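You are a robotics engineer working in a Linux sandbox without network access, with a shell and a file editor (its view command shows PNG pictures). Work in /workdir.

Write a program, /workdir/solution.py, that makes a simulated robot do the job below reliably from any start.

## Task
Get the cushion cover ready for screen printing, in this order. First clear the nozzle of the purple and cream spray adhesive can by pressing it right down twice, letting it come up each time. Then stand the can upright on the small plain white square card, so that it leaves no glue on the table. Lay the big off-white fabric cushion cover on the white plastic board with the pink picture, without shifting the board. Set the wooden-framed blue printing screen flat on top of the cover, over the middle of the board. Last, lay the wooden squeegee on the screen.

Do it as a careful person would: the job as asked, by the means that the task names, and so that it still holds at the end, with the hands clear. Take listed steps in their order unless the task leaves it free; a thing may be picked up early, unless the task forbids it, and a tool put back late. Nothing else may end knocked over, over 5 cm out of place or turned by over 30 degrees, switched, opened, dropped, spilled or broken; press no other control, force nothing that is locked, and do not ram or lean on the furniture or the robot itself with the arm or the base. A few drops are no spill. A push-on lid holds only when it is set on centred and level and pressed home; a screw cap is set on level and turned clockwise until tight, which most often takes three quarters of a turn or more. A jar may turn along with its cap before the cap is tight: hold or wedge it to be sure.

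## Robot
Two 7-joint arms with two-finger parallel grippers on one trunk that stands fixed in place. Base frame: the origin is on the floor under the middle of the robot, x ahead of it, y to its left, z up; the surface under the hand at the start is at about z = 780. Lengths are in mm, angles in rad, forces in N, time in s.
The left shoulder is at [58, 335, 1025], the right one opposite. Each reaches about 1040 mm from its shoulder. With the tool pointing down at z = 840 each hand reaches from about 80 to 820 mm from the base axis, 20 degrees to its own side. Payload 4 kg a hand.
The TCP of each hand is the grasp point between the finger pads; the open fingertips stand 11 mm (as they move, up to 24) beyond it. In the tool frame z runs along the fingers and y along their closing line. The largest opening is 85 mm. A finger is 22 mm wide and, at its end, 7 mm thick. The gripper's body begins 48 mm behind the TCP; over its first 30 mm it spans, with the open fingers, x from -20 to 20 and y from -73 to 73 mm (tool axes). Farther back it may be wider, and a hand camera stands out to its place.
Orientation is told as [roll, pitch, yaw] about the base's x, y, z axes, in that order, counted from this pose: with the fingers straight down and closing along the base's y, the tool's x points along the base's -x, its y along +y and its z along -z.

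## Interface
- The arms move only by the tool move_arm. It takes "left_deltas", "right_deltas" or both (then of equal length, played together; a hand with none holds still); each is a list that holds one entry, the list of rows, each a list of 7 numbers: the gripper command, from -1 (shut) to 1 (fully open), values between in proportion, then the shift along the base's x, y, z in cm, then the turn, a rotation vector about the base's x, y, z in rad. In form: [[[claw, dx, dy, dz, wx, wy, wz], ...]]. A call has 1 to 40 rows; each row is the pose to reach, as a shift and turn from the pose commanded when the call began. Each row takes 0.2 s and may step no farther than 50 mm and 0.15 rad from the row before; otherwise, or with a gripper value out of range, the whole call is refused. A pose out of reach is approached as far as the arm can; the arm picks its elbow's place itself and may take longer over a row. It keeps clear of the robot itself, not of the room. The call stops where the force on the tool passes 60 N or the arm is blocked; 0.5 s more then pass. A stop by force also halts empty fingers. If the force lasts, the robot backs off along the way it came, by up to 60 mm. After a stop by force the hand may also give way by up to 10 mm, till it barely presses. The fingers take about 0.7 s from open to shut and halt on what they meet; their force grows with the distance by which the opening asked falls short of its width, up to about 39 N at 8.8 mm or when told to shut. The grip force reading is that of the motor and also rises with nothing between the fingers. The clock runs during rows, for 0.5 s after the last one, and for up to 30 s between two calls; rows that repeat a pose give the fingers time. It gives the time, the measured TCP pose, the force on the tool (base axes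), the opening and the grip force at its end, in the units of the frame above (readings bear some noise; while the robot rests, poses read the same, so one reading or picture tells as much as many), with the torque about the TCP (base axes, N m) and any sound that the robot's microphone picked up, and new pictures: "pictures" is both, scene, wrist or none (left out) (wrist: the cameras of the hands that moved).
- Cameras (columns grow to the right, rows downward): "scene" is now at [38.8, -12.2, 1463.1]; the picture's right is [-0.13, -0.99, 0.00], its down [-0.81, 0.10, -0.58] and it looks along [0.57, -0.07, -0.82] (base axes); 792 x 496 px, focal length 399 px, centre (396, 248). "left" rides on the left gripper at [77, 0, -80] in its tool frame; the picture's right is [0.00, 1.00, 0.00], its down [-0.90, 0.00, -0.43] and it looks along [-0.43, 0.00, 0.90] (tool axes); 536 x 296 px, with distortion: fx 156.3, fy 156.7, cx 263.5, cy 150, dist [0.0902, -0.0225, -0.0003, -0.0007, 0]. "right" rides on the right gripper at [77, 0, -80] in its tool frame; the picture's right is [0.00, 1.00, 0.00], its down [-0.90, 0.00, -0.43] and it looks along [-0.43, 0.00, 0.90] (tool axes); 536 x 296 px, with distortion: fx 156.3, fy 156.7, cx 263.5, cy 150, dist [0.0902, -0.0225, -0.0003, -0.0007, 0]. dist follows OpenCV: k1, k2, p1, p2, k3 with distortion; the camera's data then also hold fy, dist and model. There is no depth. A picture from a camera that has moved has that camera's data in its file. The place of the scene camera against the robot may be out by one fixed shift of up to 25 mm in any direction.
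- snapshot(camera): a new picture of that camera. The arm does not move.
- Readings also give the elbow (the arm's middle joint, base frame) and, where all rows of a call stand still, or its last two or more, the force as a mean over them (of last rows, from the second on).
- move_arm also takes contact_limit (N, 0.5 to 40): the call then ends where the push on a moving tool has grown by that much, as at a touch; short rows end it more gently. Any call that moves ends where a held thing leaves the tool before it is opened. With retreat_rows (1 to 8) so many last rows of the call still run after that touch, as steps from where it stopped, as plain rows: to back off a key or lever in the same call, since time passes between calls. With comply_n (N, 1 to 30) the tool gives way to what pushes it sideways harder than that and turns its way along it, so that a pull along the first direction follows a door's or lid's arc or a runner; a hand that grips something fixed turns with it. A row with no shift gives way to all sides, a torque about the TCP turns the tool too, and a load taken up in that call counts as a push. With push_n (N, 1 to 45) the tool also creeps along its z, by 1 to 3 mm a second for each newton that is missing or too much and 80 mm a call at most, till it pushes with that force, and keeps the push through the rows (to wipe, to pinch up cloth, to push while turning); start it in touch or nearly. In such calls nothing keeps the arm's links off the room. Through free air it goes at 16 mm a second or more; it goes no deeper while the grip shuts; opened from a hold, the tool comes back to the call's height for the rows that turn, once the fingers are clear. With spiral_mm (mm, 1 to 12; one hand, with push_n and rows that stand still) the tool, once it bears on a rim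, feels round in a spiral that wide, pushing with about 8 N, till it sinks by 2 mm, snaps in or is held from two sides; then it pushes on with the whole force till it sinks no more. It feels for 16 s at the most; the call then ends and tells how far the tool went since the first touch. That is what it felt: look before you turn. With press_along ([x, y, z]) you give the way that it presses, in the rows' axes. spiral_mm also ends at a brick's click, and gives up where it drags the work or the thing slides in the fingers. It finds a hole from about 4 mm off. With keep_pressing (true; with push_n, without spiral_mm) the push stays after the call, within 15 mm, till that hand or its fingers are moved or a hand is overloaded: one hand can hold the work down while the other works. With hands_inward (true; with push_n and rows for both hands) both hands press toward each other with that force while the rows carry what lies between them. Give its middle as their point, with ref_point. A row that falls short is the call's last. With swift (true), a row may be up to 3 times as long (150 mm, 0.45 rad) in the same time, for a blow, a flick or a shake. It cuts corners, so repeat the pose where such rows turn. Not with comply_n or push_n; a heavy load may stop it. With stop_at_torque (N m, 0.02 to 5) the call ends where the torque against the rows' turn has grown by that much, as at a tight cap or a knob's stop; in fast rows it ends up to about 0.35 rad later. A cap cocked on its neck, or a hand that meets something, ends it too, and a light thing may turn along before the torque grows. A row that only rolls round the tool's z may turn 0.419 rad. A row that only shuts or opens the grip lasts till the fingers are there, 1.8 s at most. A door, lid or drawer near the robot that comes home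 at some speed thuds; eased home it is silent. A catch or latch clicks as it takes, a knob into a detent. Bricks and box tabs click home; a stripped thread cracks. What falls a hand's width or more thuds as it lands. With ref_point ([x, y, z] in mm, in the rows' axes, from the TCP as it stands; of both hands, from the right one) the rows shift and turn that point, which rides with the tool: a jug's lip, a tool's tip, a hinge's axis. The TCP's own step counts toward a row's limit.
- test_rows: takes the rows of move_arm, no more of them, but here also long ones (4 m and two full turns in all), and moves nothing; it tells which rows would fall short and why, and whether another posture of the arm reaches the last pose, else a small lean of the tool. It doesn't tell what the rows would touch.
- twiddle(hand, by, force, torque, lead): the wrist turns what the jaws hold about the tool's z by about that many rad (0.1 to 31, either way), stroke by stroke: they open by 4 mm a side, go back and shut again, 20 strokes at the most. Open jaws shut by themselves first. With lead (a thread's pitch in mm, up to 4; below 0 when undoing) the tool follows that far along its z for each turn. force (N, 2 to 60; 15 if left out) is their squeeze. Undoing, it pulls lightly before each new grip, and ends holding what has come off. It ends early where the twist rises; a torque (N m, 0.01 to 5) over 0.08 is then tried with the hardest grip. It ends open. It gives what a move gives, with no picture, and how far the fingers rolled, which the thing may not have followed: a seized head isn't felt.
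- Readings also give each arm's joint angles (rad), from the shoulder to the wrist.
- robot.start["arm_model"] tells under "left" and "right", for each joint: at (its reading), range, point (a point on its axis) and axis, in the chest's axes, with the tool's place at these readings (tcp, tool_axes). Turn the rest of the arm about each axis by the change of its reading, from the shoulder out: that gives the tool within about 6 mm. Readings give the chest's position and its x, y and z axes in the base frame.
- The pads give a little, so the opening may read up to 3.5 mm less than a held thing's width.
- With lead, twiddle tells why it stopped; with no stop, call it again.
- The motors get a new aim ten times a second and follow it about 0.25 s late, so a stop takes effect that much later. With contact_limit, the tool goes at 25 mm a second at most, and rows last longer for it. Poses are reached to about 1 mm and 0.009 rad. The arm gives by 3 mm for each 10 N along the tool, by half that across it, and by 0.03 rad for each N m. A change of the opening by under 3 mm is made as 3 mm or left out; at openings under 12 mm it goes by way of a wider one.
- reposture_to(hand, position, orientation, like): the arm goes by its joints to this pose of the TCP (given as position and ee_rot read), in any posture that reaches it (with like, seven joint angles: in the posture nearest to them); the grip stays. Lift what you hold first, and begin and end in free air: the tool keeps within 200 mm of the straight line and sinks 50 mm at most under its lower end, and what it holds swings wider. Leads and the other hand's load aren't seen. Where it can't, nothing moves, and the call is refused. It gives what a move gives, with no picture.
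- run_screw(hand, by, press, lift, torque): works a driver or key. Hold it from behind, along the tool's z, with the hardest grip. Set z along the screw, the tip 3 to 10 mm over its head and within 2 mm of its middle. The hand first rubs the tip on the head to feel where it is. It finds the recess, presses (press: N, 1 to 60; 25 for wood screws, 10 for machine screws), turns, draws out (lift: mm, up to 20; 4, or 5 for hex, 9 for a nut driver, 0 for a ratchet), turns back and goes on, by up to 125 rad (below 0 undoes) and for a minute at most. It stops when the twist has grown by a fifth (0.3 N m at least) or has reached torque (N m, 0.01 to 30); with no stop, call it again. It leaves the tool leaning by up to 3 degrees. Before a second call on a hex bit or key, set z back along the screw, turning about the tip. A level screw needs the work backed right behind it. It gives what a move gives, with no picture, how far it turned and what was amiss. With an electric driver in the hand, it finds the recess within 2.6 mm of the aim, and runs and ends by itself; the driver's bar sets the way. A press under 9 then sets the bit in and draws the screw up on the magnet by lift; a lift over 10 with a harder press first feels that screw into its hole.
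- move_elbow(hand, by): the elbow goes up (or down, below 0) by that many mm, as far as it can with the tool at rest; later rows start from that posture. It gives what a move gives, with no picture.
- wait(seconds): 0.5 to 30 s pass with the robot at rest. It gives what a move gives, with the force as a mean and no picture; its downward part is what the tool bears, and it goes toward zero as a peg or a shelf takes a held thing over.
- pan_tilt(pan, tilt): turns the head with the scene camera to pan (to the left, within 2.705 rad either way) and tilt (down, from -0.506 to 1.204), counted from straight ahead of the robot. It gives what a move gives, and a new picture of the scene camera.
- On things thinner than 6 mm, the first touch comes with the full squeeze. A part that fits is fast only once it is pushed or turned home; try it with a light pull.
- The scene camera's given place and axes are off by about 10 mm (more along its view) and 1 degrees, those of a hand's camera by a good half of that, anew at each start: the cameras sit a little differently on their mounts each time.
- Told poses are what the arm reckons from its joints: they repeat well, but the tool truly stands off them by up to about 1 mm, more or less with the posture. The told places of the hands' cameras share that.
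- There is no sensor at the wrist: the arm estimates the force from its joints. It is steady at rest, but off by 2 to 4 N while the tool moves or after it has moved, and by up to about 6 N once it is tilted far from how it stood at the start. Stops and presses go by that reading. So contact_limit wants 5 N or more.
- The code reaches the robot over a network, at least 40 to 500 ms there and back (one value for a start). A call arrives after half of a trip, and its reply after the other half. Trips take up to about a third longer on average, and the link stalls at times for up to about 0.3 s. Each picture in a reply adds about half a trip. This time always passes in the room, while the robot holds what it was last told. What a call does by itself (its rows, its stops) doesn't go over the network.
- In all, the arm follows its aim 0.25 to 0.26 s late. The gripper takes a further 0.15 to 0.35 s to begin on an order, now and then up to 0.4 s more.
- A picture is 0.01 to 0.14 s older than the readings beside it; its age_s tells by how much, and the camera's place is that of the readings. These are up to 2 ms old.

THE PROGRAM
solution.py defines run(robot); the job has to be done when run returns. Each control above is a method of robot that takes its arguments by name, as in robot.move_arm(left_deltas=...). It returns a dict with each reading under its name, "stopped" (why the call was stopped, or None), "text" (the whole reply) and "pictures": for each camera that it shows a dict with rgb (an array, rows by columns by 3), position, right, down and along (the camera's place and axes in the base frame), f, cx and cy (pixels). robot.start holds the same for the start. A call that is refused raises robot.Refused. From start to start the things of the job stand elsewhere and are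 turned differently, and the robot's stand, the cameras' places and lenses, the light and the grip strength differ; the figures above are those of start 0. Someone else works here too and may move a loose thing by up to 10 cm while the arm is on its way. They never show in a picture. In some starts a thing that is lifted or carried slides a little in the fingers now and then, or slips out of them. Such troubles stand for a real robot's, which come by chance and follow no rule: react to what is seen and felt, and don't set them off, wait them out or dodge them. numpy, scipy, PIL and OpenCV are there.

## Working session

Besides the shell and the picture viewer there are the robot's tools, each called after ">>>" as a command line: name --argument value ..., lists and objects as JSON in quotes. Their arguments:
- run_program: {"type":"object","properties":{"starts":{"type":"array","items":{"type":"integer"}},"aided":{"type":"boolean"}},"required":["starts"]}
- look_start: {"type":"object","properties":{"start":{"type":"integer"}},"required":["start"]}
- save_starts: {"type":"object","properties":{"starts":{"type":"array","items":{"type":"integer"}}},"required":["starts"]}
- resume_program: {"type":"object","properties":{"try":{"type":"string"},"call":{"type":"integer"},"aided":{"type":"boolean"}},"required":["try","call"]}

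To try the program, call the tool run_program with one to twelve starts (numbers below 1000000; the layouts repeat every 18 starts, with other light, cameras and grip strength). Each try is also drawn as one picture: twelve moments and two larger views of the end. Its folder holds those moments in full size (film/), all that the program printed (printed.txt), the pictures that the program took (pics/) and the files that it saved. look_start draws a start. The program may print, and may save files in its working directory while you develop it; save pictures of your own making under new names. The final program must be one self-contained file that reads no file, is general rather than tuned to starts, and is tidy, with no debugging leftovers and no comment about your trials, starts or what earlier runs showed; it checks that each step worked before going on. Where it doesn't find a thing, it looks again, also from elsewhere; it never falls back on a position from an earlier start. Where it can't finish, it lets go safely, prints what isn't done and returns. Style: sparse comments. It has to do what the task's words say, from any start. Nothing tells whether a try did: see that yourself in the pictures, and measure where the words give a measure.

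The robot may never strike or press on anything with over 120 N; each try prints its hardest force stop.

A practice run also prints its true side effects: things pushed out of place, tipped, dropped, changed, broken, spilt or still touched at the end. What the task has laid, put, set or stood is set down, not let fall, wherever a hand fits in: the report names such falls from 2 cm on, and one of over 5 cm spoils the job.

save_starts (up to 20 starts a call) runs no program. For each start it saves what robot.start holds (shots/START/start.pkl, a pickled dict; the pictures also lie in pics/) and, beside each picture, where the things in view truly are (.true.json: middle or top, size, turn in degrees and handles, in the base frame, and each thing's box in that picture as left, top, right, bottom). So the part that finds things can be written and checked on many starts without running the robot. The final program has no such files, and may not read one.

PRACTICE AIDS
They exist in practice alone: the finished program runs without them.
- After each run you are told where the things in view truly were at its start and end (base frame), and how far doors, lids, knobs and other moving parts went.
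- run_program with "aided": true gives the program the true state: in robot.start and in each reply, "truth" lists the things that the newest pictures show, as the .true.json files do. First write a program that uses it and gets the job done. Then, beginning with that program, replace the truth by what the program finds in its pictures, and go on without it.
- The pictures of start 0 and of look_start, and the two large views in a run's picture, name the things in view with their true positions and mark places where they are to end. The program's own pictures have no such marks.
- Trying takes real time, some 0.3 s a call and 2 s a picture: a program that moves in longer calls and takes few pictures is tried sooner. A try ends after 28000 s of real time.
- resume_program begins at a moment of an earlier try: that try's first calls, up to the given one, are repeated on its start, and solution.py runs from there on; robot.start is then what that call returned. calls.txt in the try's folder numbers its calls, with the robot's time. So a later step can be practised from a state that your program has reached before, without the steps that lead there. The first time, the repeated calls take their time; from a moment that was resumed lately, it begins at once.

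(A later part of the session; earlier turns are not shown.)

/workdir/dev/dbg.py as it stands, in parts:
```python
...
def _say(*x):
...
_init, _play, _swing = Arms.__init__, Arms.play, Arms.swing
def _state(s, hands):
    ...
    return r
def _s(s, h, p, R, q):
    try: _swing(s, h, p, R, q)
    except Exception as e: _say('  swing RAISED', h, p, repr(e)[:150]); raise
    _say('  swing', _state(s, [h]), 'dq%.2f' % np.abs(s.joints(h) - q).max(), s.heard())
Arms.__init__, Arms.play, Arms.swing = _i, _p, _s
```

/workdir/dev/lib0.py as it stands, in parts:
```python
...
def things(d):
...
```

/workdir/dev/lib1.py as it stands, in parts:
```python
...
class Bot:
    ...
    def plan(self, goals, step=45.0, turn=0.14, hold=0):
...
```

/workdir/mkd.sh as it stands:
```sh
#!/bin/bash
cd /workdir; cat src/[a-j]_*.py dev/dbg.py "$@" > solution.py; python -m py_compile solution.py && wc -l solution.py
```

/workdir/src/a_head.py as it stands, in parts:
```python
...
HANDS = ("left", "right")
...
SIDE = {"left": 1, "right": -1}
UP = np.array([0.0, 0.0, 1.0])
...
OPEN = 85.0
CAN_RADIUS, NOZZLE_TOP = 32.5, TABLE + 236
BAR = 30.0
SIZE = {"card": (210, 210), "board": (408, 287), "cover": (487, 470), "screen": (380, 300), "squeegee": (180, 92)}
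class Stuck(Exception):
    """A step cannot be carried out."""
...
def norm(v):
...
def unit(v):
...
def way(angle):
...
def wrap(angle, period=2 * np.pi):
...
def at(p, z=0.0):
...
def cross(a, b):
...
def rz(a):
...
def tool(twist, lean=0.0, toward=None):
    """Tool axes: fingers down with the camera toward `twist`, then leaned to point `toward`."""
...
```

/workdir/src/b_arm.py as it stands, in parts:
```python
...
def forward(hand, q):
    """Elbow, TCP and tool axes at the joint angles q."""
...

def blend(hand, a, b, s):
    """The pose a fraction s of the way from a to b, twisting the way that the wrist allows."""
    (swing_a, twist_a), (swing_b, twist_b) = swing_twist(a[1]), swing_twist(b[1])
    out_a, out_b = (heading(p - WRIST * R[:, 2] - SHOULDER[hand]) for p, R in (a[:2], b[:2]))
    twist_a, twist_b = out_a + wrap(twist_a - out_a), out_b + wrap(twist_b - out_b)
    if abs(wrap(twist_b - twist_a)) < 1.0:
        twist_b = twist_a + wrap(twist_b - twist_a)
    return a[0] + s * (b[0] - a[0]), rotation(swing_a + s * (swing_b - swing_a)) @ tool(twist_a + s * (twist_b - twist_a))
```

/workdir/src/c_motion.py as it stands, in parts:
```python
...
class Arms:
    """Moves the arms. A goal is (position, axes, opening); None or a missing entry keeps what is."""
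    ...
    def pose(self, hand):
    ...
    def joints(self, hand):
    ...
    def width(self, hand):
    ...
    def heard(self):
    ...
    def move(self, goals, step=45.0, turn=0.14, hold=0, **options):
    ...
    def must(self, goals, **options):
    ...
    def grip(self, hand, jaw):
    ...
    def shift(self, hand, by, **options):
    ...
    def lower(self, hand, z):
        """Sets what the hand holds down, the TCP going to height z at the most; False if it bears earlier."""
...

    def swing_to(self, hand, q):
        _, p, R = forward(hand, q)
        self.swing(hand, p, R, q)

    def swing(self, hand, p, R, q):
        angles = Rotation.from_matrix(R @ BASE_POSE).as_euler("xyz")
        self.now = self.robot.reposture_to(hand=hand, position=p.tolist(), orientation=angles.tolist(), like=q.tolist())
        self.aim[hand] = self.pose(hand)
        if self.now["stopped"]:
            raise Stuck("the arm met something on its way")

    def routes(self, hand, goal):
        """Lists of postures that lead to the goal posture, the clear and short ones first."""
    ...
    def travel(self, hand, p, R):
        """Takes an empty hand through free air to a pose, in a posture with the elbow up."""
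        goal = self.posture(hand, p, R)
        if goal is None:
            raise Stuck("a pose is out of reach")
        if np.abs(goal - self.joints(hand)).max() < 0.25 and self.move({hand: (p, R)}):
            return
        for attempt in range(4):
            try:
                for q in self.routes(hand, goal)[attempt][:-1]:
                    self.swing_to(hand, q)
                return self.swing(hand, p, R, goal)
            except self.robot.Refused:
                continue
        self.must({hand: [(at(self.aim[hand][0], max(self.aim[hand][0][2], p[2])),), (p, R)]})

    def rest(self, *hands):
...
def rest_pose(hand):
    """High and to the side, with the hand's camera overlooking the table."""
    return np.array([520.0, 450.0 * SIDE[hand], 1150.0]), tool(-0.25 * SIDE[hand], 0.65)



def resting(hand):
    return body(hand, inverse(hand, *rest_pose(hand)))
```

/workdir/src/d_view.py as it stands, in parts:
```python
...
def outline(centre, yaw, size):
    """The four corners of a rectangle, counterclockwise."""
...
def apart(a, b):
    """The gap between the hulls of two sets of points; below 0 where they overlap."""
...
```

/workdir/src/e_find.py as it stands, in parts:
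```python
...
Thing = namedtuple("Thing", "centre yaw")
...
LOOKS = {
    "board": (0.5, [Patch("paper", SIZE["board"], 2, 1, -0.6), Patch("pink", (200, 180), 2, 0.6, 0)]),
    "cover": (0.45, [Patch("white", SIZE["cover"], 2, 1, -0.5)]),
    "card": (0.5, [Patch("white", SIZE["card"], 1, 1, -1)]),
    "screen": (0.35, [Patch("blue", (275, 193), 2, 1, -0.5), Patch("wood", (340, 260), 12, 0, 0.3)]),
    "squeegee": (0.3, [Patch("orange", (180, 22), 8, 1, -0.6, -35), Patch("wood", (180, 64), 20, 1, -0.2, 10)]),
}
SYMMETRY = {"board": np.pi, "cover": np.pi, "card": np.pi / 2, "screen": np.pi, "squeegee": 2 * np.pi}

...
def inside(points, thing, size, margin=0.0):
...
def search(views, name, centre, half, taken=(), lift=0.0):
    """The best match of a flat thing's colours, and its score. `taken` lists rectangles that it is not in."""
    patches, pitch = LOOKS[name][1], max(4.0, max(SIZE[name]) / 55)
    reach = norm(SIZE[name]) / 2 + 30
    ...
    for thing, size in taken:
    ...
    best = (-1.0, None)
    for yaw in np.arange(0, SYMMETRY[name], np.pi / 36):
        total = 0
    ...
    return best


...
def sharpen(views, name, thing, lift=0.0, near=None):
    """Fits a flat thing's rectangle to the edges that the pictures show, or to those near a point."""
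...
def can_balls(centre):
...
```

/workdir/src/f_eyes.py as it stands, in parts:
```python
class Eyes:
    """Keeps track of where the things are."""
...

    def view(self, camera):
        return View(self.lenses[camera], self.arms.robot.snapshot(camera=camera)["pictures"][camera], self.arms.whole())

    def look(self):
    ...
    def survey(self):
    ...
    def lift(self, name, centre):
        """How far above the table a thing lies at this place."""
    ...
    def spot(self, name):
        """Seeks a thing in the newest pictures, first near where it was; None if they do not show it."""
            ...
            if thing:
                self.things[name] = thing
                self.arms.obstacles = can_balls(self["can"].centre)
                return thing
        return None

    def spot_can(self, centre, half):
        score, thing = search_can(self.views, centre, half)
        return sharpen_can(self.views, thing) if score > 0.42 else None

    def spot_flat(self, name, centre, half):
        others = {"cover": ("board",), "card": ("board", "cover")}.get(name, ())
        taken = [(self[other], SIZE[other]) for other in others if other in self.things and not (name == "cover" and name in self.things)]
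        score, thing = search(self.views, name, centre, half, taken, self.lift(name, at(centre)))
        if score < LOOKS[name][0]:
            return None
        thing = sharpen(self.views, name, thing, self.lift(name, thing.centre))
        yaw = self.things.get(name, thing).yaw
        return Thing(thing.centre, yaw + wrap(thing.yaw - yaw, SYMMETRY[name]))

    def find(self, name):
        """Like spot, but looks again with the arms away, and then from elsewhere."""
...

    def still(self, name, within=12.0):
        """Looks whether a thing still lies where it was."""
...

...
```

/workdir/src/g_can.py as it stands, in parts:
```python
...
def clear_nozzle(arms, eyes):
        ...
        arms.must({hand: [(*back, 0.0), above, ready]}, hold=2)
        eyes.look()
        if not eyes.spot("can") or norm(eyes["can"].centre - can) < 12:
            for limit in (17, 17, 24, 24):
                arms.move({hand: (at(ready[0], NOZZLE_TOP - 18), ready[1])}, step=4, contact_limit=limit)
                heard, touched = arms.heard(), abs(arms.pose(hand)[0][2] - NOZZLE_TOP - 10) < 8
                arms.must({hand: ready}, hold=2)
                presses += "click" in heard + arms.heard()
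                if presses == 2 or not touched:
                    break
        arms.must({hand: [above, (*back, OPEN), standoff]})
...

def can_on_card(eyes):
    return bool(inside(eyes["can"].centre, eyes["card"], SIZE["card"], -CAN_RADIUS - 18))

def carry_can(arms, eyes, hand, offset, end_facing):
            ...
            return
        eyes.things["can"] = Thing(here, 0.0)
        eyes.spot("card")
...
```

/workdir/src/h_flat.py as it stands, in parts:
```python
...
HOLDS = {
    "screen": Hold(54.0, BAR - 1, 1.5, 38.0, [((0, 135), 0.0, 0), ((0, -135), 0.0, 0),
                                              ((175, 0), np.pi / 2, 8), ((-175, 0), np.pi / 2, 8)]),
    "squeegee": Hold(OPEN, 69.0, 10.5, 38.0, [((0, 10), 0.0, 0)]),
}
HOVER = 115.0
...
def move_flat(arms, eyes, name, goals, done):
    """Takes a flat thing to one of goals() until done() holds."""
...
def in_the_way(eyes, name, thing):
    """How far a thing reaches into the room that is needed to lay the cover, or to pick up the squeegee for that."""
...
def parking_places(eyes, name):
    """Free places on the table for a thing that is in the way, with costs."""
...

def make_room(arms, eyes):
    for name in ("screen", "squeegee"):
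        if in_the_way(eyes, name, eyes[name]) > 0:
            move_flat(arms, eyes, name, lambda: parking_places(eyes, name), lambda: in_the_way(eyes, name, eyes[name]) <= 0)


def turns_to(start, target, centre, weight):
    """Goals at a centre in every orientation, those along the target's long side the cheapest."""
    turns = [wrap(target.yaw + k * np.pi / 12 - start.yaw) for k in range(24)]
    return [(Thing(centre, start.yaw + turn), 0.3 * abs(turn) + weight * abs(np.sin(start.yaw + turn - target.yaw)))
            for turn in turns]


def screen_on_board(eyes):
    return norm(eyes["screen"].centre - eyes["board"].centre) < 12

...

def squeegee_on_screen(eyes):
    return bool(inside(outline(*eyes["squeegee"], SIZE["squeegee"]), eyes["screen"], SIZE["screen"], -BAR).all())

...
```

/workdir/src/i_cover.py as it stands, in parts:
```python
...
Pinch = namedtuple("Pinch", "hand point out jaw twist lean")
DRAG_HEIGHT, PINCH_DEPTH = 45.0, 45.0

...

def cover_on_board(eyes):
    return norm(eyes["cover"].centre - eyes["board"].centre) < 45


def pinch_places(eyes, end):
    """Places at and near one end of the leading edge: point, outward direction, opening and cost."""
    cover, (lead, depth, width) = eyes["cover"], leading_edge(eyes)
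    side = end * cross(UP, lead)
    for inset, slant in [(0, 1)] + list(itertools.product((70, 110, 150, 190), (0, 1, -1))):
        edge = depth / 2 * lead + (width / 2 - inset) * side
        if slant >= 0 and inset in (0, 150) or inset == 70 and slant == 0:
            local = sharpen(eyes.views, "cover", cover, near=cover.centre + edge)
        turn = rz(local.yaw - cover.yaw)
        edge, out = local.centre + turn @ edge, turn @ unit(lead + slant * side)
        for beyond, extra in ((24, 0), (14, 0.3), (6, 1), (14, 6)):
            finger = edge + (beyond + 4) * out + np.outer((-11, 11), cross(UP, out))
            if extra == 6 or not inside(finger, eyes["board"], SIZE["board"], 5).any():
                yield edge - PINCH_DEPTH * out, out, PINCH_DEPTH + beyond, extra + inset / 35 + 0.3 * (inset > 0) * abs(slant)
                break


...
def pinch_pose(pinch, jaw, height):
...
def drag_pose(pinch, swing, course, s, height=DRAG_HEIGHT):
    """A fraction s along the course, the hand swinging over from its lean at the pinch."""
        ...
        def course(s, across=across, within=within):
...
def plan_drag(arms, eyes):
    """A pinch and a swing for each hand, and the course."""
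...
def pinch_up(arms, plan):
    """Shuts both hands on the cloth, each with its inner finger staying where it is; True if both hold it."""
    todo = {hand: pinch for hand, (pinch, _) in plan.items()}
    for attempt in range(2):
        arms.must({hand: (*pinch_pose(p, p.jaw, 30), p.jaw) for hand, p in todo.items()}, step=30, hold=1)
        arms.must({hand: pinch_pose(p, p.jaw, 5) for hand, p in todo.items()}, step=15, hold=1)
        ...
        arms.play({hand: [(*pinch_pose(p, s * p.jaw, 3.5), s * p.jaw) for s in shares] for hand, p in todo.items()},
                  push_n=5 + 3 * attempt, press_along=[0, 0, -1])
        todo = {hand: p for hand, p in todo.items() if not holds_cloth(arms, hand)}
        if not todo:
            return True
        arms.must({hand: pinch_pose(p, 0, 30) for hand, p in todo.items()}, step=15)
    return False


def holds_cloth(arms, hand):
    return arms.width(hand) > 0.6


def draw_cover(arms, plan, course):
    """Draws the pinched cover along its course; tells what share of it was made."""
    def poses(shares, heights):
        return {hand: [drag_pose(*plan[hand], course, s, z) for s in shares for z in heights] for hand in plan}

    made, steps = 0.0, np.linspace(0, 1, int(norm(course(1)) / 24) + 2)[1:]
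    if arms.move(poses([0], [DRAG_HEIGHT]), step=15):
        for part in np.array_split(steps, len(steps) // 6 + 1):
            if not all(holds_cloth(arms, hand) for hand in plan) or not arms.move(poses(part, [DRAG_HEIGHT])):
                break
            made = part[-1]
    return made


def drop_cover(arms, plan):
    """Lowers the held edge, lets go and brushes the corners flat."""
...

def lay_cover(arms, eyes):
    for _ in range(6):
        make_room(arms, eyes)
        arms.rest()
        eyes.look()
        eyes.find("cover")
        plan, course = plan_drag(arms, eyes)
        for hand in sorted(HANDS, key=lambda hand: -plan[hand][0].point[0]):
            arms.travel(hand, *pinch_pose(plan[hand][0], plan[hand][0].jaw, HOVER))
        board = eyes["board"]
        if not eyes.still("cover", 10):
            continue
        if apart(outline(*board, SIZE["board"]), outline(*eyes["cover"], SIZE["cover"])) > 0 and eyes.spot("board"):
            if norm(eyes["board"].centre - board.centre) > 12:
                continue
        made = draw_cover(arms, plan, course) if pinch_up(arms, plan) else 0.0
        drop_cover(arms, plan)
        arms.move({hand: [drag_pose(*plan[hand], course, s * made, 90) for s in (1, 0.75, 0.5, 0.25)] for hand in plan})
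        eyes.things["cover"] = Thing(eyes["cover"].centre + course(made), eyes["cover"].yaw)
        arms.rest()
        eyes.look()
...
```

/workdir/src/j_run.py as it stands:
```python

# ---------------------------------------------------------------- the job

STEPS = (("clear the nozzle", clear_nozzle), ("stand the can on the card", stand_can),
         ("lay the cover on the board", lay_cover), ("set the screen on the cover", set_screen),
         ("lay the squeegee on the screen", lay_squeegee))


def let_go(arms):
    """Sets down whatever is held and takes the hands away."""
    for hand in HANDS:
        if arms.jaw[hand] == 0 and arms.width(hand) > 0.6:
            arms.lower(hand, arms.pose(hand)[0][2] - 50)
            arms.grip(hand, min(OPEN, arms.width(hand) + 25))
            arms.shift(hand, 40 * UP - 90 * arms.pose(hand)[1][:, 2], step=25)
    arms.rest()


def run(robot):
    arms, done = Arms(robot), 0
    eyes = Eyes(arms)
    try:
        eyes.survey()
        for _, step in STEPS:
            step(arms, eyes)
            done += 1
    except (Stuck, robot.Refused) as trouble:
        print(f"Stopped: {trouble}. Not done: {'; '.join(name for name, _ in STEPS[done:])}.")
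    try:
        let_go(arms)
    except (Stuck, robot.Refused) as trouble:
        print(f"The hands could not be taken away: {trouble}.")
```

```bash
cd /workdir && f(){ grep -v -E "^[0-9]+ (search)" runs/011_start$1/trace.txt | awk -v a=$2 -v b=$3 '$1>=a && $1<=b' | cut -c1-170; }; echo 13; f 13 55 105; echo 14; f 14 225 290; echo 4; f 4 90 125; echo 5; f 5 205 240
```

```text
13
61   swing r[707.  64. 940.] F[ 3.  0. -1.] w85.3 el1294 dq0.02 
61 spot can -> (802,120,0) 
64   play 6 r[802. 120. 920.] F[ 2.  0. -0.] w85.3 el1231 err 0   g0
66   play 3 r[802. 120. 920.] F[ 2.  1. -0.] w64.1 el1230 err 0   g31
69   play 3 r[802. 120. 950.] F[2. 1. 2.] w64.4 el1251 err 2   g30
71   play 7 r[802. 120. 950.] F[3. 2. 0.] w64.4 el1248 err 33 STOP stopped in row 4 (right hand): the force on the tool changed by as muc  g30
71 lower right 917.00 -> False 
73   play 3 r[802. 120. 950.] F[ 3.  0. -0.] w85.3 el1248 err 0   g0
75   play 5 r[708.  62. 950.] F[ 4. -0. -0.] w85.3 el1303 err 1   g0
75 spot can -> (808,123,0) 
75 spot card -> (1007,-9,25) 
75 plan_stand  -> (right 0.55 (-36.37 -21.00 0.00) 0.32) 
78   play 1 r[714.  65. 940.] F[ 3.  0. -1.] w85.3 el1290 err 1   g0
78 spot can -> (807,123,0) 
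81   play 6 r[807. 124. 919.] F[ 2. -0. -0.] w85.3 el1227 err 1   g0
83   play 3 r[806. 124. 919.] F[ 2.  0. -0.] w64.4 el1227 err 1   g31
85   play 3 r[807. 123. 947.] F[ 2.  1. -5.] w64.4 el1245 err 1   g30
85 spot card -> (1008,-10,24) 
88   play 5 r[850.  84. 949.] F[ 2.  1. -5.] w64.4 el1235 err 1   g31
88 spot card -> None 
91   play 4 r[879.  55. 948.] F[ 3.  0. -5.] w64.4 el1226 err 0   g32
91 spot card -> None 
94   play 4 r[908.  28. 948.] F[ 2.  1. -3.] w64.4 el1216 err 0   g30
94 spot card -> None 
97   play 4 r[937.   2. 948.] F[ 3. -0. -5.] w64.4 el1202 err 1   g31
97 spot card -> (1007,-9,24) 
100   play 4 r[967. -26. 947.] F[ 2.  1. -5.] w64.4 el1184 err 1   g30
100 spot card -> (1006,-9,24) 
104   play 7 r[968. -26. 921.] F[2. 0. 0.] w64.4 el1166 err 4   g30
104 lower right 917.00 -> True 
14
228   swing l[475. 556. 920.] F[0. 0. 1.] w85.1 el1393 dq0.01 
228 spot screen -> (476,690,-0) 
228 reachable  -> True 
233   play 5 l[475. 555. 840.] F[0. 0. 2.] w54.3 el1367 err 0   g0
235   play 7 l[475. 555. 805.] F[1. 0. 2.] w54.3 el1351 err 0   g0
235 lower left 805.13 -> True 
237   play 3 l[475. 555. 805.] F[0. 0. 3.] w27.9 el1352 err 1   g36
240   play 6 l[476. 555. 843.] F[ 0.  1. -6.] w28.3 el1368 err 0   g36
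240 droop  -> 0.10 
243   play 8 l[475. 555. 813.] F[-1. -0. -1.] w27.9 el1357 err 7 STOP stopped in row 8 (left hand): the force on the tool changed by as much  g36
245   play 2 l[476. 555. 813.] F[-0. -0. -2.] w27.9 el1357 err 7 STOP stopped in row 2 (left hand): the force on the tool changed by as much  g36
245 lower left 805.13 -> False 
247   play 3 l[476. 555. 813.] F[ 0.  0. -1.] w54.3 el1356 err 0   g0
249   play 5 l[475. 555. 928.] F[0. 1. 0.] w54.3 el1395 err 1   g0
249 spot screen -> (476,691,0) 
249 plan_move  -> ((left (0 -135) 0.00 0.00) (355,177,1)) 
252   play 1 l[476. 557. 920.] F[-0.  0.  2.] w54.3 el1392 err 1   g0
252 spot screen -> (475,691,0) 
252 reachable  -> True 
257   play 5 l[476. 556. 840.] F[0. 0. 1.] w54.3 el1367 err 0   g0
259   play 8 l[476. 557. 805.] F[-0.  1.  1.] w54.3 el1351 err 1   g0
259 lower left 805.13 -> True 
261   play 3 l[476. 557. 805.] F[-0.  1.  1.] w27.9 el1351 err 0   g36
264   play 6 l[475. 556. 843.] F[ 1.  1. -5.] w27.9 el1368 err 1   g35
264 droop  -> 0.01 
267   play 7 l[449. 442. 843.] F[-0.  2. -4.] w27.9 el1393 err 0   g35
267 droop  -> 0.01 
270   play 7 l[422. 328. 843.] F[-1.  1. -4.] w27.9 el1407 err 1   g36
270 droop  -> 0.02 
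272   play 6 l[401. 232. 843.] F[ 1.  2. -5.] w27.9 el1409 err 0   g36
272 droop  -> 0.02 
275   play 6 l[378. 137. 844.] F[ 1.  2. -5.] w27.9 el1404 err 1   g36
275 droop  -> 0.02 
278   play 6 l[357.  43. 843.] F[-0.  1. -4.] w27.9 el1391 err 1   g36
278 droop  -> 0.02 
281   play 7 l[357.  43. 810.] F[ 0.  0. -2.] w27.9 el1376 err 0   g35
281 lower left 810.13 -> True 
283   play 3 l[357.  43. 810.] F[ 0. -0. -1.] w54.3 el1376 err 0   g0
285   play 5 l[357.  43. 925.] F[-0.  0. -2.] w54.3 el1416 err 0   g0
285 spot screen -> (354,178,1) 
285 plan_move  -> ((left (0 10) 3.14 -0.40) (354,178,91)) 
4
91   swing l[437. 675. 920.] F[ 0. -1.  0.] w85.3 el1375 dq0.03 
91 spot screen -> (307,647,102) 
91 reachable  -> True 
94   play 5 l[439. 675. 840.] F[ 0. -2. -1.] w54.3 el1349 err 0   g0
96   play 8 l[440. 675. 805.] F[ 0. -0.  1.] w54.3 el1333 err 0   g0
96 lower left 805.13 -> True 
98   play 3 l[439. 675. 806.] F[-1. -1.  2.] w28.1 el1333 err 1   g33
100   play 6 l[440. 675. 843.] F[-0. -2. -4.] w28.1 el1349 err 1   g33
100 droop  -> 0.02 
102   play 7 l[528. 727. 843.] F[ 0. -3. -0.] w0.0 el1288 err 1 STOP stopped in row 7 (left hand): the held thing left the tool; the comman  g24
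104   play 3 l[528. 727. 843.] F[ 1. -3. -0.] w53.7 el1288 err 0   g0
106   play 5 l[528. 727. 958.] F[ 2. -0.  0.] w53.7 el1318 err 0   g0
106 spot screen -> (394,699,102) 
106 plan_move  -> ((left (0 10) 0.00 0.00) (731,447,90)) 
110   swing l[630. 394. 923.] F[-0. -1. -1.] w53.7 el1341 dq0.01 
110 spot squeegee -> (642,394,90) 
110 reachable  -> True 
112   play 5 l[632. 394. 842.] F[-1. -1. -0.] w85.3 el1314 err 1   g0
114   play 7 l[631. 394. 807.] F[ 0. -1.  1.] w85.3 el1299 err 0   g0
114 lower left 807.11 -> True 
116   play 3 l[631. 394. 808.] F[-1. -1.  2.] w68.9 el1300 err 1   g33
118   play 6 l[632. 394. 844.] F[ 0. -0. -2.] w68.9 el1314 err 1   g33
120   play 7 l[720. 446. 844.] F[-2. -3. -1.] w68.3 el1233 err 1   g31
123   play 8 l[722. 447. 811.] F[-0. -3.  2.] w68.3 el1220 err 4   g31
123 lower left 807.11 -> True 
125   play 3 l[722. 447. 811.] F[ 0. -2. -1.] w85.3 el1220 err 0   g0
5
206   swing l[524. 515. 919.] F[1. 0. 1.] w85.1 el1381 dq0.03 
206 spot screen -> (400,567,67) 
206 reachable  -> True 
210   play 5 l[524. 515. 841.] F[0. 0. 1.] w54.1 el1355 err 1   g0
212   play 8 l[524. 515. 804.] F[-0. -0.  2.] w54.1 el1338 err 1   g0
212 lower left 805.13 -> True 
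214   play 3 l[524. 515. 806.] F[-1. -0.  3.] w28.2 el1339 err 1   g27
216   play 6 l[524. 514. 843.] F[0. 1. 1.] w0.0 el1356 err 1 STOP stopped in row 6 (left hand): the held thing left the tool; the comman  g21
218   play 3 l[524. 514. 843.] F[0. 1. 1.] w54.1 el1356 err 0   g0
220   play 5 l[524. 514. 958.] F[ 0. -0. -1.] w54.1 el1390 err 0   g0
220 spot screen -> (400,567,67) 
220 plan_move  -> ((left (0 -135) 0.00 0.00) (487,-17,-3)) 
223   play 1 l[523. 513. 920.] F[ 1. -0.  0.] w54.1 el1382 err 1   g0
223 spot screen -> (400,566,66) 
223 reachable  -> True 
226   play 5 l[524. 512. 840.] F[1. 1. 1.] w54.1 el1355 err 0   g0
228   play 7 l[524. 512. 805.] F[1. 1. 1.] w54.1 el1340 err 1   g0
228 lower left 805.13 -> True 
230   play 3 l[524. 513. 806.] F[0. 1. 2.] w28.2 el1340 err 1   g27
232   play 6 l[524. 512. 842.] F[-0. -0. -4.] w28.2 el1357 err 1   g26
232 droop  -> 0.02 
235   play 7 l[524. 367. 844.] F[ 0.  1. -4.] w28.2 el1370 err 1   g27
235 droop  -> 0.02 
238   play 7 l[519. 228. 844.] F[ 1. -1. -3.] w28.2 el1369 err 1   g27
238 droop  -> 0.02 
```

```bash
cd /workdir && awk '$2>=214 && $2<=236' runs/011_start2/calls.txt; awk '$2>=150 && $2<=162' runs/011_start3/calls.txt; ls runs/011_start2/film
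```

```text
110 215.3 s reposture_to
111 215.7 s snapshot
112 216.4 s snapshot
113 217.1 s snapshot
114 219.7 s move_arm
115 221.2 s move_arm
116 224.4 s move_arm
117 226.1 s move_arm
118 228.2 s move_arm
119 230.3 s move_arm
120 232.0 s move_arm
121 235.2 s move_arm
108 152.2 s reposture_to
109 152.2 s snapshot
110 152.4 s snapshot
111 152.6 s snapshot
112 155.0 s move_arm
113 156.2 s move_arm
114 159.0 s move_arm
115 160.2 s move_arm
00_0s.png
01_34s.png
02_51s.png
03_83s.png
04_113s.png
05_151s.png
06_178s.png
07_228s.png
08_282s.png
09_329s.png
10_358s.png
11_400s.png
```

```bash
cd /workdir && cat > /tmp/exp.py <<'E'

def run(robot):
    arms = Arms(robot)
    arms.now = robot.wait(seconds=0.5)
    arms.jaw = {"left": 0.0, "right": 0.0}
    p = Pinch("right", np.array([220., -165, 0]), way(0.79 + np.pi / 2), 69.0, 0.79, -0.36)
    robot.snapshot(camera="right"); robot.snapshot(camera="left")
    arms.move({"right": pinch_pose(p, 0, 25)}, step=15, hold=1)
    robot.snapshot(camera="right")
    arms.move({"right": pinch_pose(p, 0, 5)}, step=15, hold=1)
    arms.move({"right": (None, None, 30.0)}, hold=3)
    arms.move({"right": pinch_pose(p, 30, 30)}, step=15, hold=1)
    robot.snapshot(camera="right")
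    print(pinch_up(arms, {"right": (p, None)}), arms.width("right"))
    robot.snapshot(camera="right")
    arms.move({"right": pinch_pose(p, 0, 25)}, step=15, hold=1)
    robot.snapshot(camera="right")
    print(arms.width("right"))
E
./mkd.sh /tmp/exp.py
```

```text
1471 solution.py
```

>>> resume_program --try "011_start2" --call 116

```text
start 2: the program ran to its end; ended at 245 s after 15 calls; force stops 0; side effects: cover is still touched; picture: runs/013_start2/film.png
truly, at the start (base frame, mm): spray adhesive can middle [733.0, -6.0, 888.0], turned 80.0 degrees; test card middle [887.0, -199.0, 781.0], turned -4.0 degrees; calico cushion cover middle [433.0, -364.0, 781.0], its own corners [[676.0, -603.0, 782.0], [677.0, -133.0, 781.0], [190.0, -133.0, 782.0], [189.0, -600.0, 782.0]], 100% lying open; plastic board middle [346.0, 60.0, 781.0], turned 94.0 degrees; printing screen middle [400.0, 500.0, 791.0], turned -171.0 degrees; squeegee middle [640.0, 344.0, 791.0], turned 90.0 degrees
truly, at the end (base frame, mm): spray adhesive can middle [888.0, -197.0, 890.0], turned 63.0 degrees; test card middle [887.0, -199.0, 781.0], turned -4.0 degrees; calico cushion cover middle [432.0, -363.0, 782.0], its own corners [[674.0, -602.0, 782.0], [646.0, -163.0, 787.0], [221.0, -163.0, 803.0], [187.0, -596.0, 781.0]], 100% lying open; plastic board middle [346.0, 60.0, 781.0], turned 94.0 degrees; printing screen middle [370.0, 601.0, 791.0], turned -170.0 degrees; squeegee middle [719.0, 366.0, 791.0], turned 137.0 degrees
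True 1.9
1.9
```

```bash
cd /workdir && tail -9 runs/013_start2/trace.txt | cut -c1-150; ls runs/013_start2/pics | tail -14; python mont.py /tmp/m.png 3 1 $(ls runs/013_start2/pics/*.png | tail -6)
```

```text
228   play 3 r[ 226. -160.  829.] F[-1. -0. -1.] w3.0 el1395 err 3   g5
231   play 3 r[ 226. -159.  812.] F[ 1. -0.  0.] w3.0 el1386 err 1   g6
233   play 4 r[ 226. -159.  812.] F[ 1. -0.  0.] w30.4 el1386 err 0   g0
234   play 3 r[ 215. -148.  836.] F[ 1. -3. -0.] w30.4 el1399 err 1   g0
237   play 2 r[ 199. -137.  829.] F[-0. -2. -0.] w69.2 el1396 err 1   g0
238   play 3 r[ 200. -136.  805.] F[-2. -0.  1.] w69.2 el1382 err 0   g0
242   play 11 r[ 227. -159.  809.] F[-1. -1.  4.] w1.9 el1384 err 1   g21
242 pinch_up  -> True 
244   play 3 r[ 225. -159.  830.] F[ 0. -0. -2.] w1.9 el1396 err 1   g21
146_right.json
146_right.png
147_left.json
147_left.png
149_right.json
149_right.png
153_right.json
153_right.png
158_right.json
158_right.png
160_right.json
160_right.png
```

View /tmp/m.png

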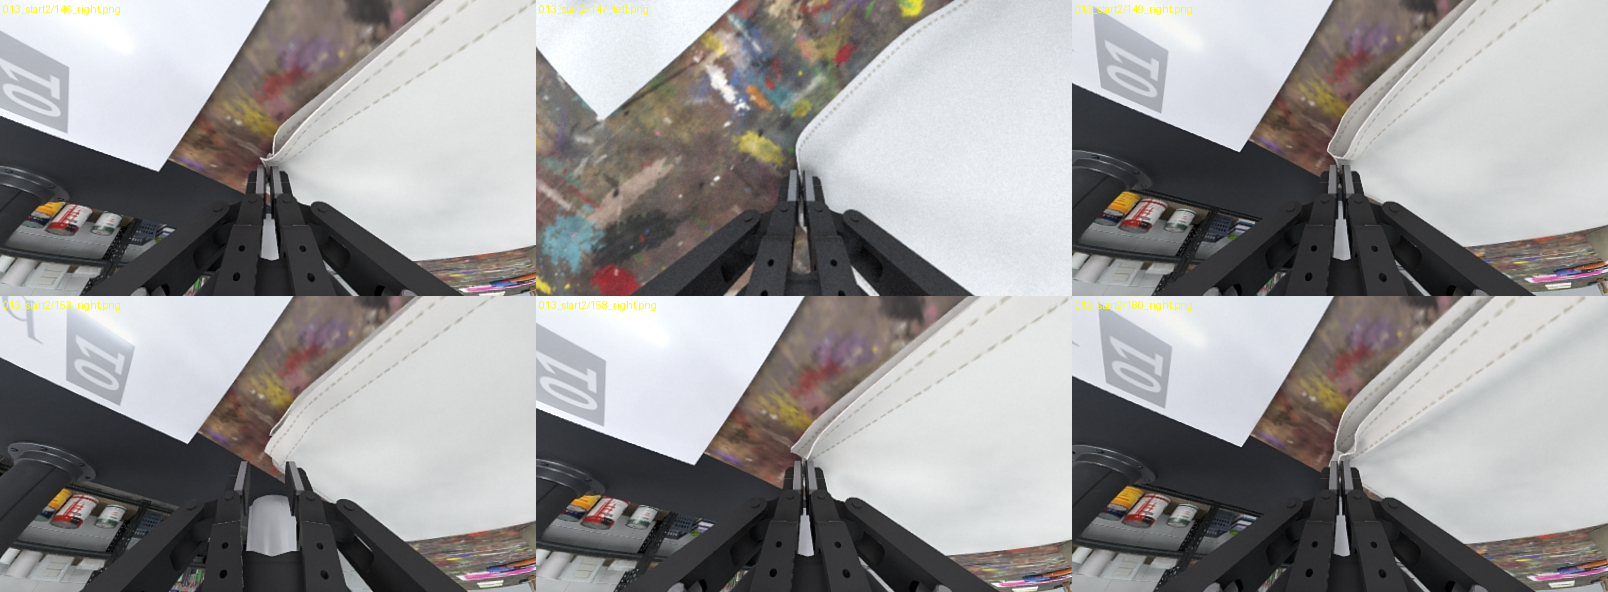

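```bash
cd /workdir && python - <<'E'
import re
def sub(f, a, b):
    s=open(f).read(); assert s.count(a)==1,(f,a,s.count(a)); open(f,'w').write(s.replace(a,b))

# --- swings in short legs
sub('src/b_arm.py','''def blend(hand, a, b, s):''','''def legs(hand, a, b):
    """Postures on the joints' straight way from a to b, so close that the arm takes no detour between them."""
    shares = np.linspace(0, 1, 9)
    points = np.array([forward(hand, a + s * (b - a))[1] for s in shares])
    chord = points[0] + np.outer(shares, points[-1] - points[0])
    if np.linalg.norm(points - chord, axis=1).max() < 110 and points[:, 2].min() > chord[:, 2].min() - 25:
        return [b]
    return legs(hand, a, (a + b) / 2) + legs(hand, (a + b) / 2, b)


def blend(hand, a, b, s):''')
sub('src/c_motion.py','''    def swing_to(self, hand, q):
        _, p, R = forward(hand, q)
        self.swing(hand, p, R, q)

''','')
sub('src/c_motion.py','''        for attempt in range(4):
            try:
                for q in self.routes(hand, goal)[attempt][:-1]:
                    self.swing_to(hand, q)
                return self.swing(hand, p, R, goal)
            except self.robot.Refused:
                continue
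''','''        for attempt in range(4):
            route = [self.joints(hand)] + self.routes(hand, goal)[attempt]
            try:
                for q in [q for a, b in zip(route, route[1:]) for q in legs(hand, a, b)]:
                    self.swing(hand, q)
                return
            except self.robot.Refused:
                continue
''')
sub('src/c_motion.py','''    def swing(self, hand, p, R, q):
        angles''','''    def swing(self, hand, q):
        _, p, R = forward(hand, q)
        angles''')
sub('src/c_motion.py','''tool(-0.25 * SIDE[hand], 0.65)



def''','''tool(-0.25 * SIDE[hand], 0.65)


def''')
sub('dev/dbg.py','''def _s(s, h, p, R, q):
    try: _swing(s, h, p, R, q)
    except Exception as e: _say('  swing RAISED', h, p, repr(e)[:150]); raise
    _say('  swing', _state(s, [h]), 'dq%.2f' % np.abs(s.joints(h) - q).max(), s.heard())''','''def _s(s, h, q):
    q0, t0 = s.joints(h), s.robot.wait(seconds=0.5)['time_s'] if False else s.now['time_s']
    try: _swing(s, h, q)
    except Exception as e: _say('  swing RAISED', h, forward(h, q)[1], repr(e)[:150]); raise
    _say('  swing', _state(s, [h]), 'dq%.2f' % np.abs(s.joints(h) - q).max(), 'by%.2f' % np.abs(q0 - q).max(), 'in%.1f' % (s.now['time_s'] - t0), s.heard())''')

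# --- the cover's turn is only known to a quarter
sub('src/e_find.py','"cover": np.pi, "card"','"cover": np.pi / 2, "card"')
sub('src/e_find.py','for yaw in np.arange(0, SYMMETRY[name], np.pi / 36):','for yaw in np.arange(0, max(SYMMETRY[name], np.pi), np.pi / 36):')
sub('src/f_eyes.py','''        others = {"cover": ("board",), "card": ("board", "cover")}.get(name, ())
        taken = [(self[other], SIZE[other]) for other in others if other in self.things and not (name == "cover" and name in self.things)]
        score, thing = search(self.views, name, centre, half, taken, self.lift(name, at(centre)))
        if score < LOOKS[name][0]:
            return None
        thing = sharpen(self.views, name, thing, self.lift(name, thing.centre))
        yaw = self.things.get(name, thing).yaw
        return Thing(thing.centre, yaw + wrap(thing.yaw - yaw, SYMMETRY[name]))
''','''        whites = {"card": ("board", "cover"), "cover": () if name in self.things else ("board",)}.get(name, ())
        taken = [(self[other], SIZE[other]) for other in whites]
        score, thing = search(self.views, name, centre, half, taken, self.lift(name, at(centre)))
        if score < LOOKS[name][0]:
            return None
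        yaw = self.things.get(name, thing).yaw
        thing = Thing(thing.centre, yaw + wrap(thing.yaw - yaw, SYMMETRY[name]))
        return sharpen(self.views, name, thing, self.lift(name, thing.centre))
''')

# --- pinch again when the fold is thin
sub('src/i_cover.py','''    for attempt in range(2):
        arms.must({hand: (*pinch_pose(p, p.jaw, 30), p.jaw)''','''    for push, fold in ((5, 1.5), (7, 1.0), (8, CLOTH)):
        arms.must({hand: (*pinch_pose(p, p.jaw, 30), p.jaw)''')
sub('src/i_cover.py','''                  push_n=5 + 3 * attempt, press_along=[0, 0, -1])
        todo = {hand: p for hand, p in todo.items() if not holds_cloth(arms, hand)}
        if not todo:
            return True
        arms.must({hand: pinch_pose(p, 0, 30) for hand, p in todo.items()}, step=15)
    return False


def holds_cloth(arms, hand):
    return arms.width(hand) > 0.6
''','''                  push_n=push, press_along=[0, 0, -1])
        todo = {hand: p for hand, p in todo.items() if arms.width(hand) < fold}
        if not todo:
            return True
        arms.must({hand: pinch_pose(p, 0, 9) for hand, p in todo.items()}, step=15)
        arms.must({hand: [(None, None, 30.0)] * 3 + [pinch_pose(p, 30, 30)] for hand, p in todo.items()}, step=15)
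    return False
''')
sub('src/i_cover.py','DRAG_HEIGHT, PINCH_DEPTH = 45.0, 45.0','DRAG_HEIGHT, PINCH_DEPTH, CLOTH = 45.0, 45.0, 0.6')
sub('src/i_cover.py','''    def poses(shares, heights):
        return {hand: [drag_pose(*plan[hand], course, s, z) for s in shares for z in heights] for hand in plan}

    made, steps = 0.0, np.linspace(0, 1, int(norm(course(1)) / 24) + 2)[1:]
    if arms.move(poses([0], [DRAG_HEIGHT]), step=15):
        for part in np.array_split(steps, len(steps) // 6 + 1):
            if not all(holds_cloth(arms, hand) for hand in plan) or not arms.move(poses(part, [DRAG_HEIGHT])):
                break
            made = part[-1]
    return made
''','''    steps = np.linspace(0, 1, int(norm(course(1)) / 24) + 2)
    for part in [steps[:1]] + np.array_split(steps[1:], len(steps) // 6 + 1):
        poses = {hand: [drag_pose(*plan[hand], course, s) for s in part] for hand in plan}
        if not arms.move(poses, step=15 if part[0] == 0 else 45) or min(map(arms.width, plan)) < CLOTH:
            break
    return min(steps, key=lambda s: norm(drag_pose(*plan["left"], course, s)[0] - arms.pose("left")[0]))
''')
sub('src/i_cover.py','''    for inset, slant in [(0, 1)] + list(itertools.product((70, 110, 150, 190), (0, 1, -1))):
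        edge = depth / 2 * lead + (width / 2 - inset) * side
        if slant >= 0 and inset in (0, 150) or inset == 70 and slant == 0:
            local = sharpen(eyes.views, "cover", cover, near=cover.centre + edge)
        turn = rz(local.yaw - cover.yaw)
        edge, out = local.centre + turn @ edge, turn @ unit(lead + slant * side)
        for beyond, extra in ((24, 0), (14, 0.3), (6, 1), (14, 6)):
            finger = edge + (beyond + 4) * out + np.outer((-11, 11), cross(UP, out))
            if extra == 6 or not inside(finger, eyes["board"], SIZE["board"], 5).any():
                yield edge - PINCH_DEPTH * out, out, PINCH_DEPTH + beyond, extra + inset / 35 + 0.3 * (inset > 0) * abs(slant)
                break
''','''    for inset in (0, 70, 110, 150, 190):
        offset = depth / 2 * lead + (width / 2 - inset) * side
        local = sharpen(eyes.views, "cover", cover, near=cover.centre + offset)
        turn = rz(local.yaw - cover.yaw)
        edge = local.centre + turn @ offset
        for slant, cost in ((0, 0), (1, 0.3), (-1, 0.3)) if inset else ((1, 0),):
            out = turn @ unit(lead + slant * side)
            beyond, extra = room_beyond(eyes, edge, out)
            yield edge - PINCH_DEPTH * out, out, PINCH_DEPTH + beyond, cost + extra + inset / 35
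''')
sub('src/i_cover.py','''def pinch_places(eyes, end):''','''def room_beyond(eyes, edge, out):
    """How far beyond the cloth's edge the outer finger comes down, beside the board if it can, and the cost."""
    for beyond, cost in ((24, 0), (14, 0.3), (6, 1)):
        finger = edge + (beyond + 4) * out + np.outer((-11, 11), cross(UP, out))
        if not inside(finger, eyes["board"], SIZE["board"], 5).any():
            return beyond, cost
    return 14, 6


def pinch_places(eyes, end):''')

# --- the can is checked once the hand is away
sub('src/g_can.py','''        eyes.look()
        eyes.find("can")
        eyes.find("card")
        if can_on_card(eyes):
            return
''','''        eyes.look()
        eyes.find("can")
        arms.rest(hand)
        eyes.look()
        eyes.find("can")
        eyes.find("card")
        if can_on_card(eyes):
            return
''')
E
grep -n "def forward" -A12 src/b_arm.py | head -5; cat dev/p1.py
```

```text
20:def forward(hand, q):
21-    """Elbow, TCP and tool axes at the joint angles q."""
22-    a = np.asarray(q) * JOINT_SIGN[hand]
23-    R = rz(a[0]) @ ry(a[1]) @ rz(a[2])
24-    elbow = SHOULDER[hand] + UPPER_ARM * R[:, 2]
exec(open('/workdir/dev/env.py').read())
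import json
def truth(s):
    T={}
    for c in ('scene','left','right'):
        for t in json.load(open(f'/workdir/shots/{s}/pics/000_{c}.true.json'))['things']: T.setdefault(t['name'].split()[-1],t)
    return T
def world(s):
    T=truth(s); A=Arms(Fake(pickle.load(open(f'/workdir/shots/{s}/start.pkl','rb')))); E=Eyes(A)
    for n in ('can',*SIZE): E.things[n]=Thing(at(T[n]['centre']),np.radians(T[n].get('yaw',0))+(np.pi/2 if n in('board','screen') else 0))
    x0=E['cover'].centre[0]-243-25 if s%18!=16 else 180
    E.bare=((E.plane[...,0]>x0)&(E.plane[...,0]<x0+950)).astype(float)
    A.obstacles=can_balls(E['can'].centre)
    return A,E
f=lambda v:'(%d,%d)'%(v[0],v[1])
def G(g): return f'{g.hand[0]}{g.point} t{g.twist:.1f} l{g.lean:.1f}'
if __name__=='__main__':
  for s in map(int,sys.argv[1:]):
    A,E=world(s); o=[]; t=time.time()
    try:
        h,a=plan_press(E['can'].centre); o.append(f'press {h[0]} {a:.1f}')
        h,a,off,b=plan_stand(A,E); o.append(f'stand {h[0]} {a:.1f} {f(off)} {b:.1f}')
        E.things['can']=Thing(E['card'].centre+off,0); A.obstacles=can_balls(E['can'].centre)
        for n in ('screen','squeegee'):
            if in_the_way(E,n,E[n])>0:
                g,goal=plan_move(A,E,n,parking_places(E,n),set()); o.append(f'park {n[:3]} {G(g)} {f(goal.centre-E[n].centre)}'); E.things[n]=goal
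        t1=time.time()
        plan,course=plan_drag(A,E); t1=time.time()-t1
        for h,(p,sw) in plan.items(): o.append(f'{h[0]}:{f(p.point-E["cover"].centre)} o{np.degrees(heading(p.out)):.0f} j{p.jaw:.0f} t{np.degrees(wrap(p.twist)):.0f} l{p.lean:.1f}>{norm(sw):.1f}@{np.degrees(heading(cross(UP,sw))):.0f}')
        o.append(f'off {f(E["cover"].centre+course(1)-E["board"].centre)} {f(course(.25))} {t1:.0f}s')
        E.things['cover']=Thing(E['cover'].centre+course(1),0)
        g,goal=plan_move(A,E,'screen',turns_to(E['screen'],E['board'],E['board'].centre,5),set()); o.append(f'scr {G(g)} turn {np.degrees(goal.yaw-E["screen"].yaw):.0f} mis {np.degrees(wrap(goal.yaw-E["board"].yaw,np.pi)):.0f}'); E.things['screen']=goal
        g,goal=plan_move(A,E,'squeegee',turns_to(E['squeegee'],E['screen'],E['screen'].centre,0),set()); o.append(f'sq {G(g)} turn {np.degrees(goal.yaw-E["squeegee"].yaw):.0f}')
    except Stuck as e: o.append('STUCK '+str(e))
    print(s,f'{time.time()-t:.0f}s',' | '.join(o),flush=True)
```

```bash
cd /workdir && python - <<'E'
def sub(f, a, b):
    s=open(f).read(); assert s.count(a)==1,(f,a,s.count(a)); open(f,'w').write(s.replace(a,b))
sub('src/e_find.py','"board": (0.5,','"board": (0.38,')
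sub('src/e_find.py','"card": (0.5,','"card": (0.45,')
sub('src/f_eyes.py','''                self.things[name] = thing
                self.arms.obstacles = can_balls(self["can"].centre)
                return thing
''','''                self[name] = thing
                return thing
''')
sub('src/f_eyes.py','''    def view(self, camera):''','''    def __setitem__(self, name, thing):
        self.things[name] = thing
        if name == "can":
            self.arms.obstacles = can_balls(thing.centre)

    def view(self, camera):''')
sub('src/f_eyes.py','score > 0.42','score > 0.4')
sub('src/g_can.py','eyes.things["can"] = Thing(here, 0.0)','eyes["can"] = Thing(here, 0.0)')
sub('src/g_can.py','''        eyes.look()
        eyes.find("can")
        arms.rest(hand)
        eyes.look()
        eyes.find("can")
        eyes.find("card")
        if can_on_card(eyes):
            return
''','''        eyes["can"] = Thing(at(p), 0.0)
        eyes.review("can", "card")
        if can_on_card(eyes):
            return
''')
sub('src/g_can.py','''def can_on_card(eyes):
    return bool(inside(eyes["can"].centre, eyes["card"], SIZE["card"], -CAN_RADIUS - 18))''','''def can_on_card(eyes, slack=0.0):
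    return bool(inside(eyes["can"].centre, eyes["card"], SIZE["card"], slack - CAN_RADIUS - 18))''')
sub('src/f_eyes.py','''    def still(self, name, within=12.0):''','''    def review(self, *names):
        """Finds things anew with the hands away."""
        self.arms.rest()
        self.look()
        for name in names:
            self.find(name)

    def still(self, name, within=12.0):''')
sub('src/h_flat.py','''def screen_on_board(eyes):
    return norm(eyes["screen"].centre - eyes["board"].centre) < 12''','''def screen_on_board(eyes, slack=0.0):
    return norm(eyes["screen"].centre - eyes["board"].centre) < 12 + slack''')
sub('src/h_flat.py','''def squeegee_on_screen(eyes):
    return bool(inside(outline(*eyes["squeegee"], SIZE["squeegee"]), eyes["screen"], SIZE["screen"], -BAR).all())''','''def squeegee_on_screen(eyes, slack=0.0):
    return bool(inside(outline(*eyes["squeegee"], SIZE["squeegee"]), eyes["screen"], SIZE["screen"], slack - BAR).all())''')
sub('src/i_cover.py','''def cover_on_board(eyes):
    return norm(eyes["cover"].centre - eyes["board"].centre) < 45
''','''def cover_on_board(eyes):
    return norm(eyes["cover"].centre - eyes["board"].centre) < 45


def board_moved(eyes):
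    """Whether the newest pictures show the board, not yet under the cover, in another place."""
    old = eyes["board"]
    if apart(outline(*old, SIZE["board"]), outline(*eyes["cover"], SIZE["cover"])) < -30 or not eyes.spot("board"):
        return False
    return norm(eyes["board"].centre - old.centre) > 12
''')
s=open('src/i_cover.py').read()
s=s[:s.index('def lay_cover')]+'''def lay_cover(arms, eyes):
    for _ in range(8):
        make_room(arms, eyes)
        eyes.review("cover")
        if board_moved(eyes):
            continue
        plan, course = plan_drag(arms, eyes)
        for hand in sorted(HANDS, key=lambda hand: -plan[hand][0].point[0]):
            arms.travel(hand, *pinch_pose(plan[hand][0], plan[hand][0].jaw, HOVER))
        if not eyes.still("cover", 10) or board_moved(eyes):
            continue
        made = draw_cover(arms, plan, course) if pinch_up(arms, plan) else 0.0
        drop_cover(arms, plan)
        arms.move({hand: [drag_pose(*plan[hand], course, s * made, 90) for s in (1, 0.75, 0.5, 0.25)] for hand in plan})
        eyes["cover"] = Thing(eyes["cover"].centre + course(made), eyes["cover"].yaw)
        eyes.review("cover")
        if cover_on_board(eyes):
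            return
    raise Stuck("the cover does not lie on the board")
'''
open('src/i_cover.py','w').write(s)
open('src/j_run.py','w').write('''
# ---------------------------------------------------------------- the job

STEPS = {clear_nozzle: "clear the nozzle", stand_can: "stand the can on the card", lay_cover: "lay the cover on the board",
         set_screen: "set the screen on the cover", lay_squeegee: "lay the squeegee on the screen"}


def undone(eyes):
    """The steps whose results no longer hold with the hands away."""
    eyes.review("can", "card", "squeegee", "screen")
    checks = {stand_can: can_on_card, set_screen: screen_on_board, lay_squeegee: squeegee_on_screen}
    return [step for step, holds in checks.items() if not holds(eyes, slack=10)]


def let_go(arms):
    """Sets down whatever is held and takes the hands away."""
    for hand in HANDS:
        if arms.jaw[hand] == 0 and arms.width(hand) > CLOTH:
            arms.lower(hand, arms.pose(hand)[0][2] - 50)
            arms.grip(hand, min(OPEN, arms.width(hand) + 25))
            arms.shift(hand, 40 * UP - 90 * arms.pose(hand)[1][:, 2], step=25)
    arms.rest()


def run(robot):
    arms, todo = Arms(robot), list(STEPS)
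    eyes = Eyes(arms)
    try:
        eyes.survey()
        for _ in range(3):
            while todo:
                todo[0](arms, eyes)
                del todo[0]
            todo = undone(eyes)
            if not todo:
                break
    except (Stuck, robot.Refused) as trouble:
        print(f"Stopped: {trouble}.")
    if todo:
        print(f"Not done: {'; '.join(STEPS[step] for step in todo)}.")
    try:
        let_go(arms)
    except (Stuck, robot.Refused) as trouble:
        print(f"The hands could not be taken away: {trouble}.")
''')
E
./mkd.sh; export OMP_NUM_THREADS=1; nproc; python dev/p1.py 2 16 6 1 2>&1 | cut -c1-420
```

```text
1485 solution.py
1
2 9s press l -0.5 | stand r 0.5 (0,0) 0.2 | park scr l(0, 135) t3.1 l0.0 (-27,101) | park squ l(0, 10) t3.1 l0.0 (77,20) | l:(211,203) o45 j69 t-45 l0.4>0.0@0 | r:(-211,203) o135 j69 t45 l-0.4>0.5@150 | off (21,0) (-29,106) 8s | scr l(0, 135) t3.1 l0.0 turn -95 mis 0 | sq l(0, 10) t3.1 l0.0 turn 3
16 10s press l -1.3 | stand l -1.3 (0,0) -1.8 | park scr r(0, 135) t3.1 l0.8 (-7,-28) | park squ r(0, 10) t3.1 l0.0 (-52,-90) | l:(93,-190) o-90 j59 t0 l0.7>1.2@-30 | r:(-205,-203) o-45 j51 t45 l0.9>0.3@30 | off (-22,0) (7,-98) 9s | scr r(0, 135) t3.1 l0.8 turn 5 mis 0 | sq l(0, 10) t0.0 l0.8 turn 48
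6 11s press l -0.1 | stand l -0.1 (0,0) -0.5 | park scr l(0, 135) t3.1 l0.0 (40,69) | park squ l(0, 10) t0.0 l0.0 (0,155) | l:(211,203) o45 j69 t-45 l0.4>0.0@0 | r:(-211,203) o135 j69 t45 l-0.2>0.5@90 | off (-13,0) (0,112) 10s | scr l(0, 135) t0.0 l0.0 turn 91 mis 0 | sq l(0, 10) t3.1 l0.0 turn 0
1 10s press r 0.4 | stand r 0.4 (-12,7) 0.2 | park squ l(0, 10) t3.1 l0.0 (90,52) | l:(211,203) o45 j69 t-45 l0.4>0.0@0 | r:(-211,203) o135 j69 t45 l-0.4>0.3@120 | off (15,0) (-10,103) 8s | scr l(0, 135) t3.1 l0.0 turn 0 mis 0 | sq l(0, 10) t3.1 l0.0 turn 7
```

```bash
cd /workdir && python - <<'E'
def sub(f, a, b):
    s=open(f).read(); assert s.count(a)==1,(f,a,s.count(a)); open(f,'w').write(s.replace(a,b))
sub('src/h_flat.py','''def make_room(arms, eyes):
    for name in ("screen", "squeegee"):
        if in_the_way(eyes, name, eyes[name]) > 0:
            move_flat(arms, eyes, name, lambda: parking_places(eyes, name), lambda: in_the_way(eyes, name, eyes[name]) <= 0)
''','''def make_room(arms, eyes):
    """Moves aside what lies in the cover's way; False if nothing does."""
    def blocks(name):
        return in_the_way(eyes, name, eyes[name]) > 0

    if not any(map(blocks, HOLDS)):
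        return False
    for name in filter(blocks, HOLDS):
        move_flat(arms, eyes, name, lambda: parking_places(eyes, name), lambda: not blocks(name))
    return True
''')
sub('src/i_cover.py','''    for _ in range(8):
        make_room(arms, eyes)
        eyes.review("cover")
        if board_moved(eyes):
            continue
''','''    for _ in range(10):
        eyes.review("cover", "screen", "squeegee")
        if board_moved(eyes) or make_room(arms, eyes):
            continue
''')
E
./mkd.sh
```

```text
1490 solution.py
```

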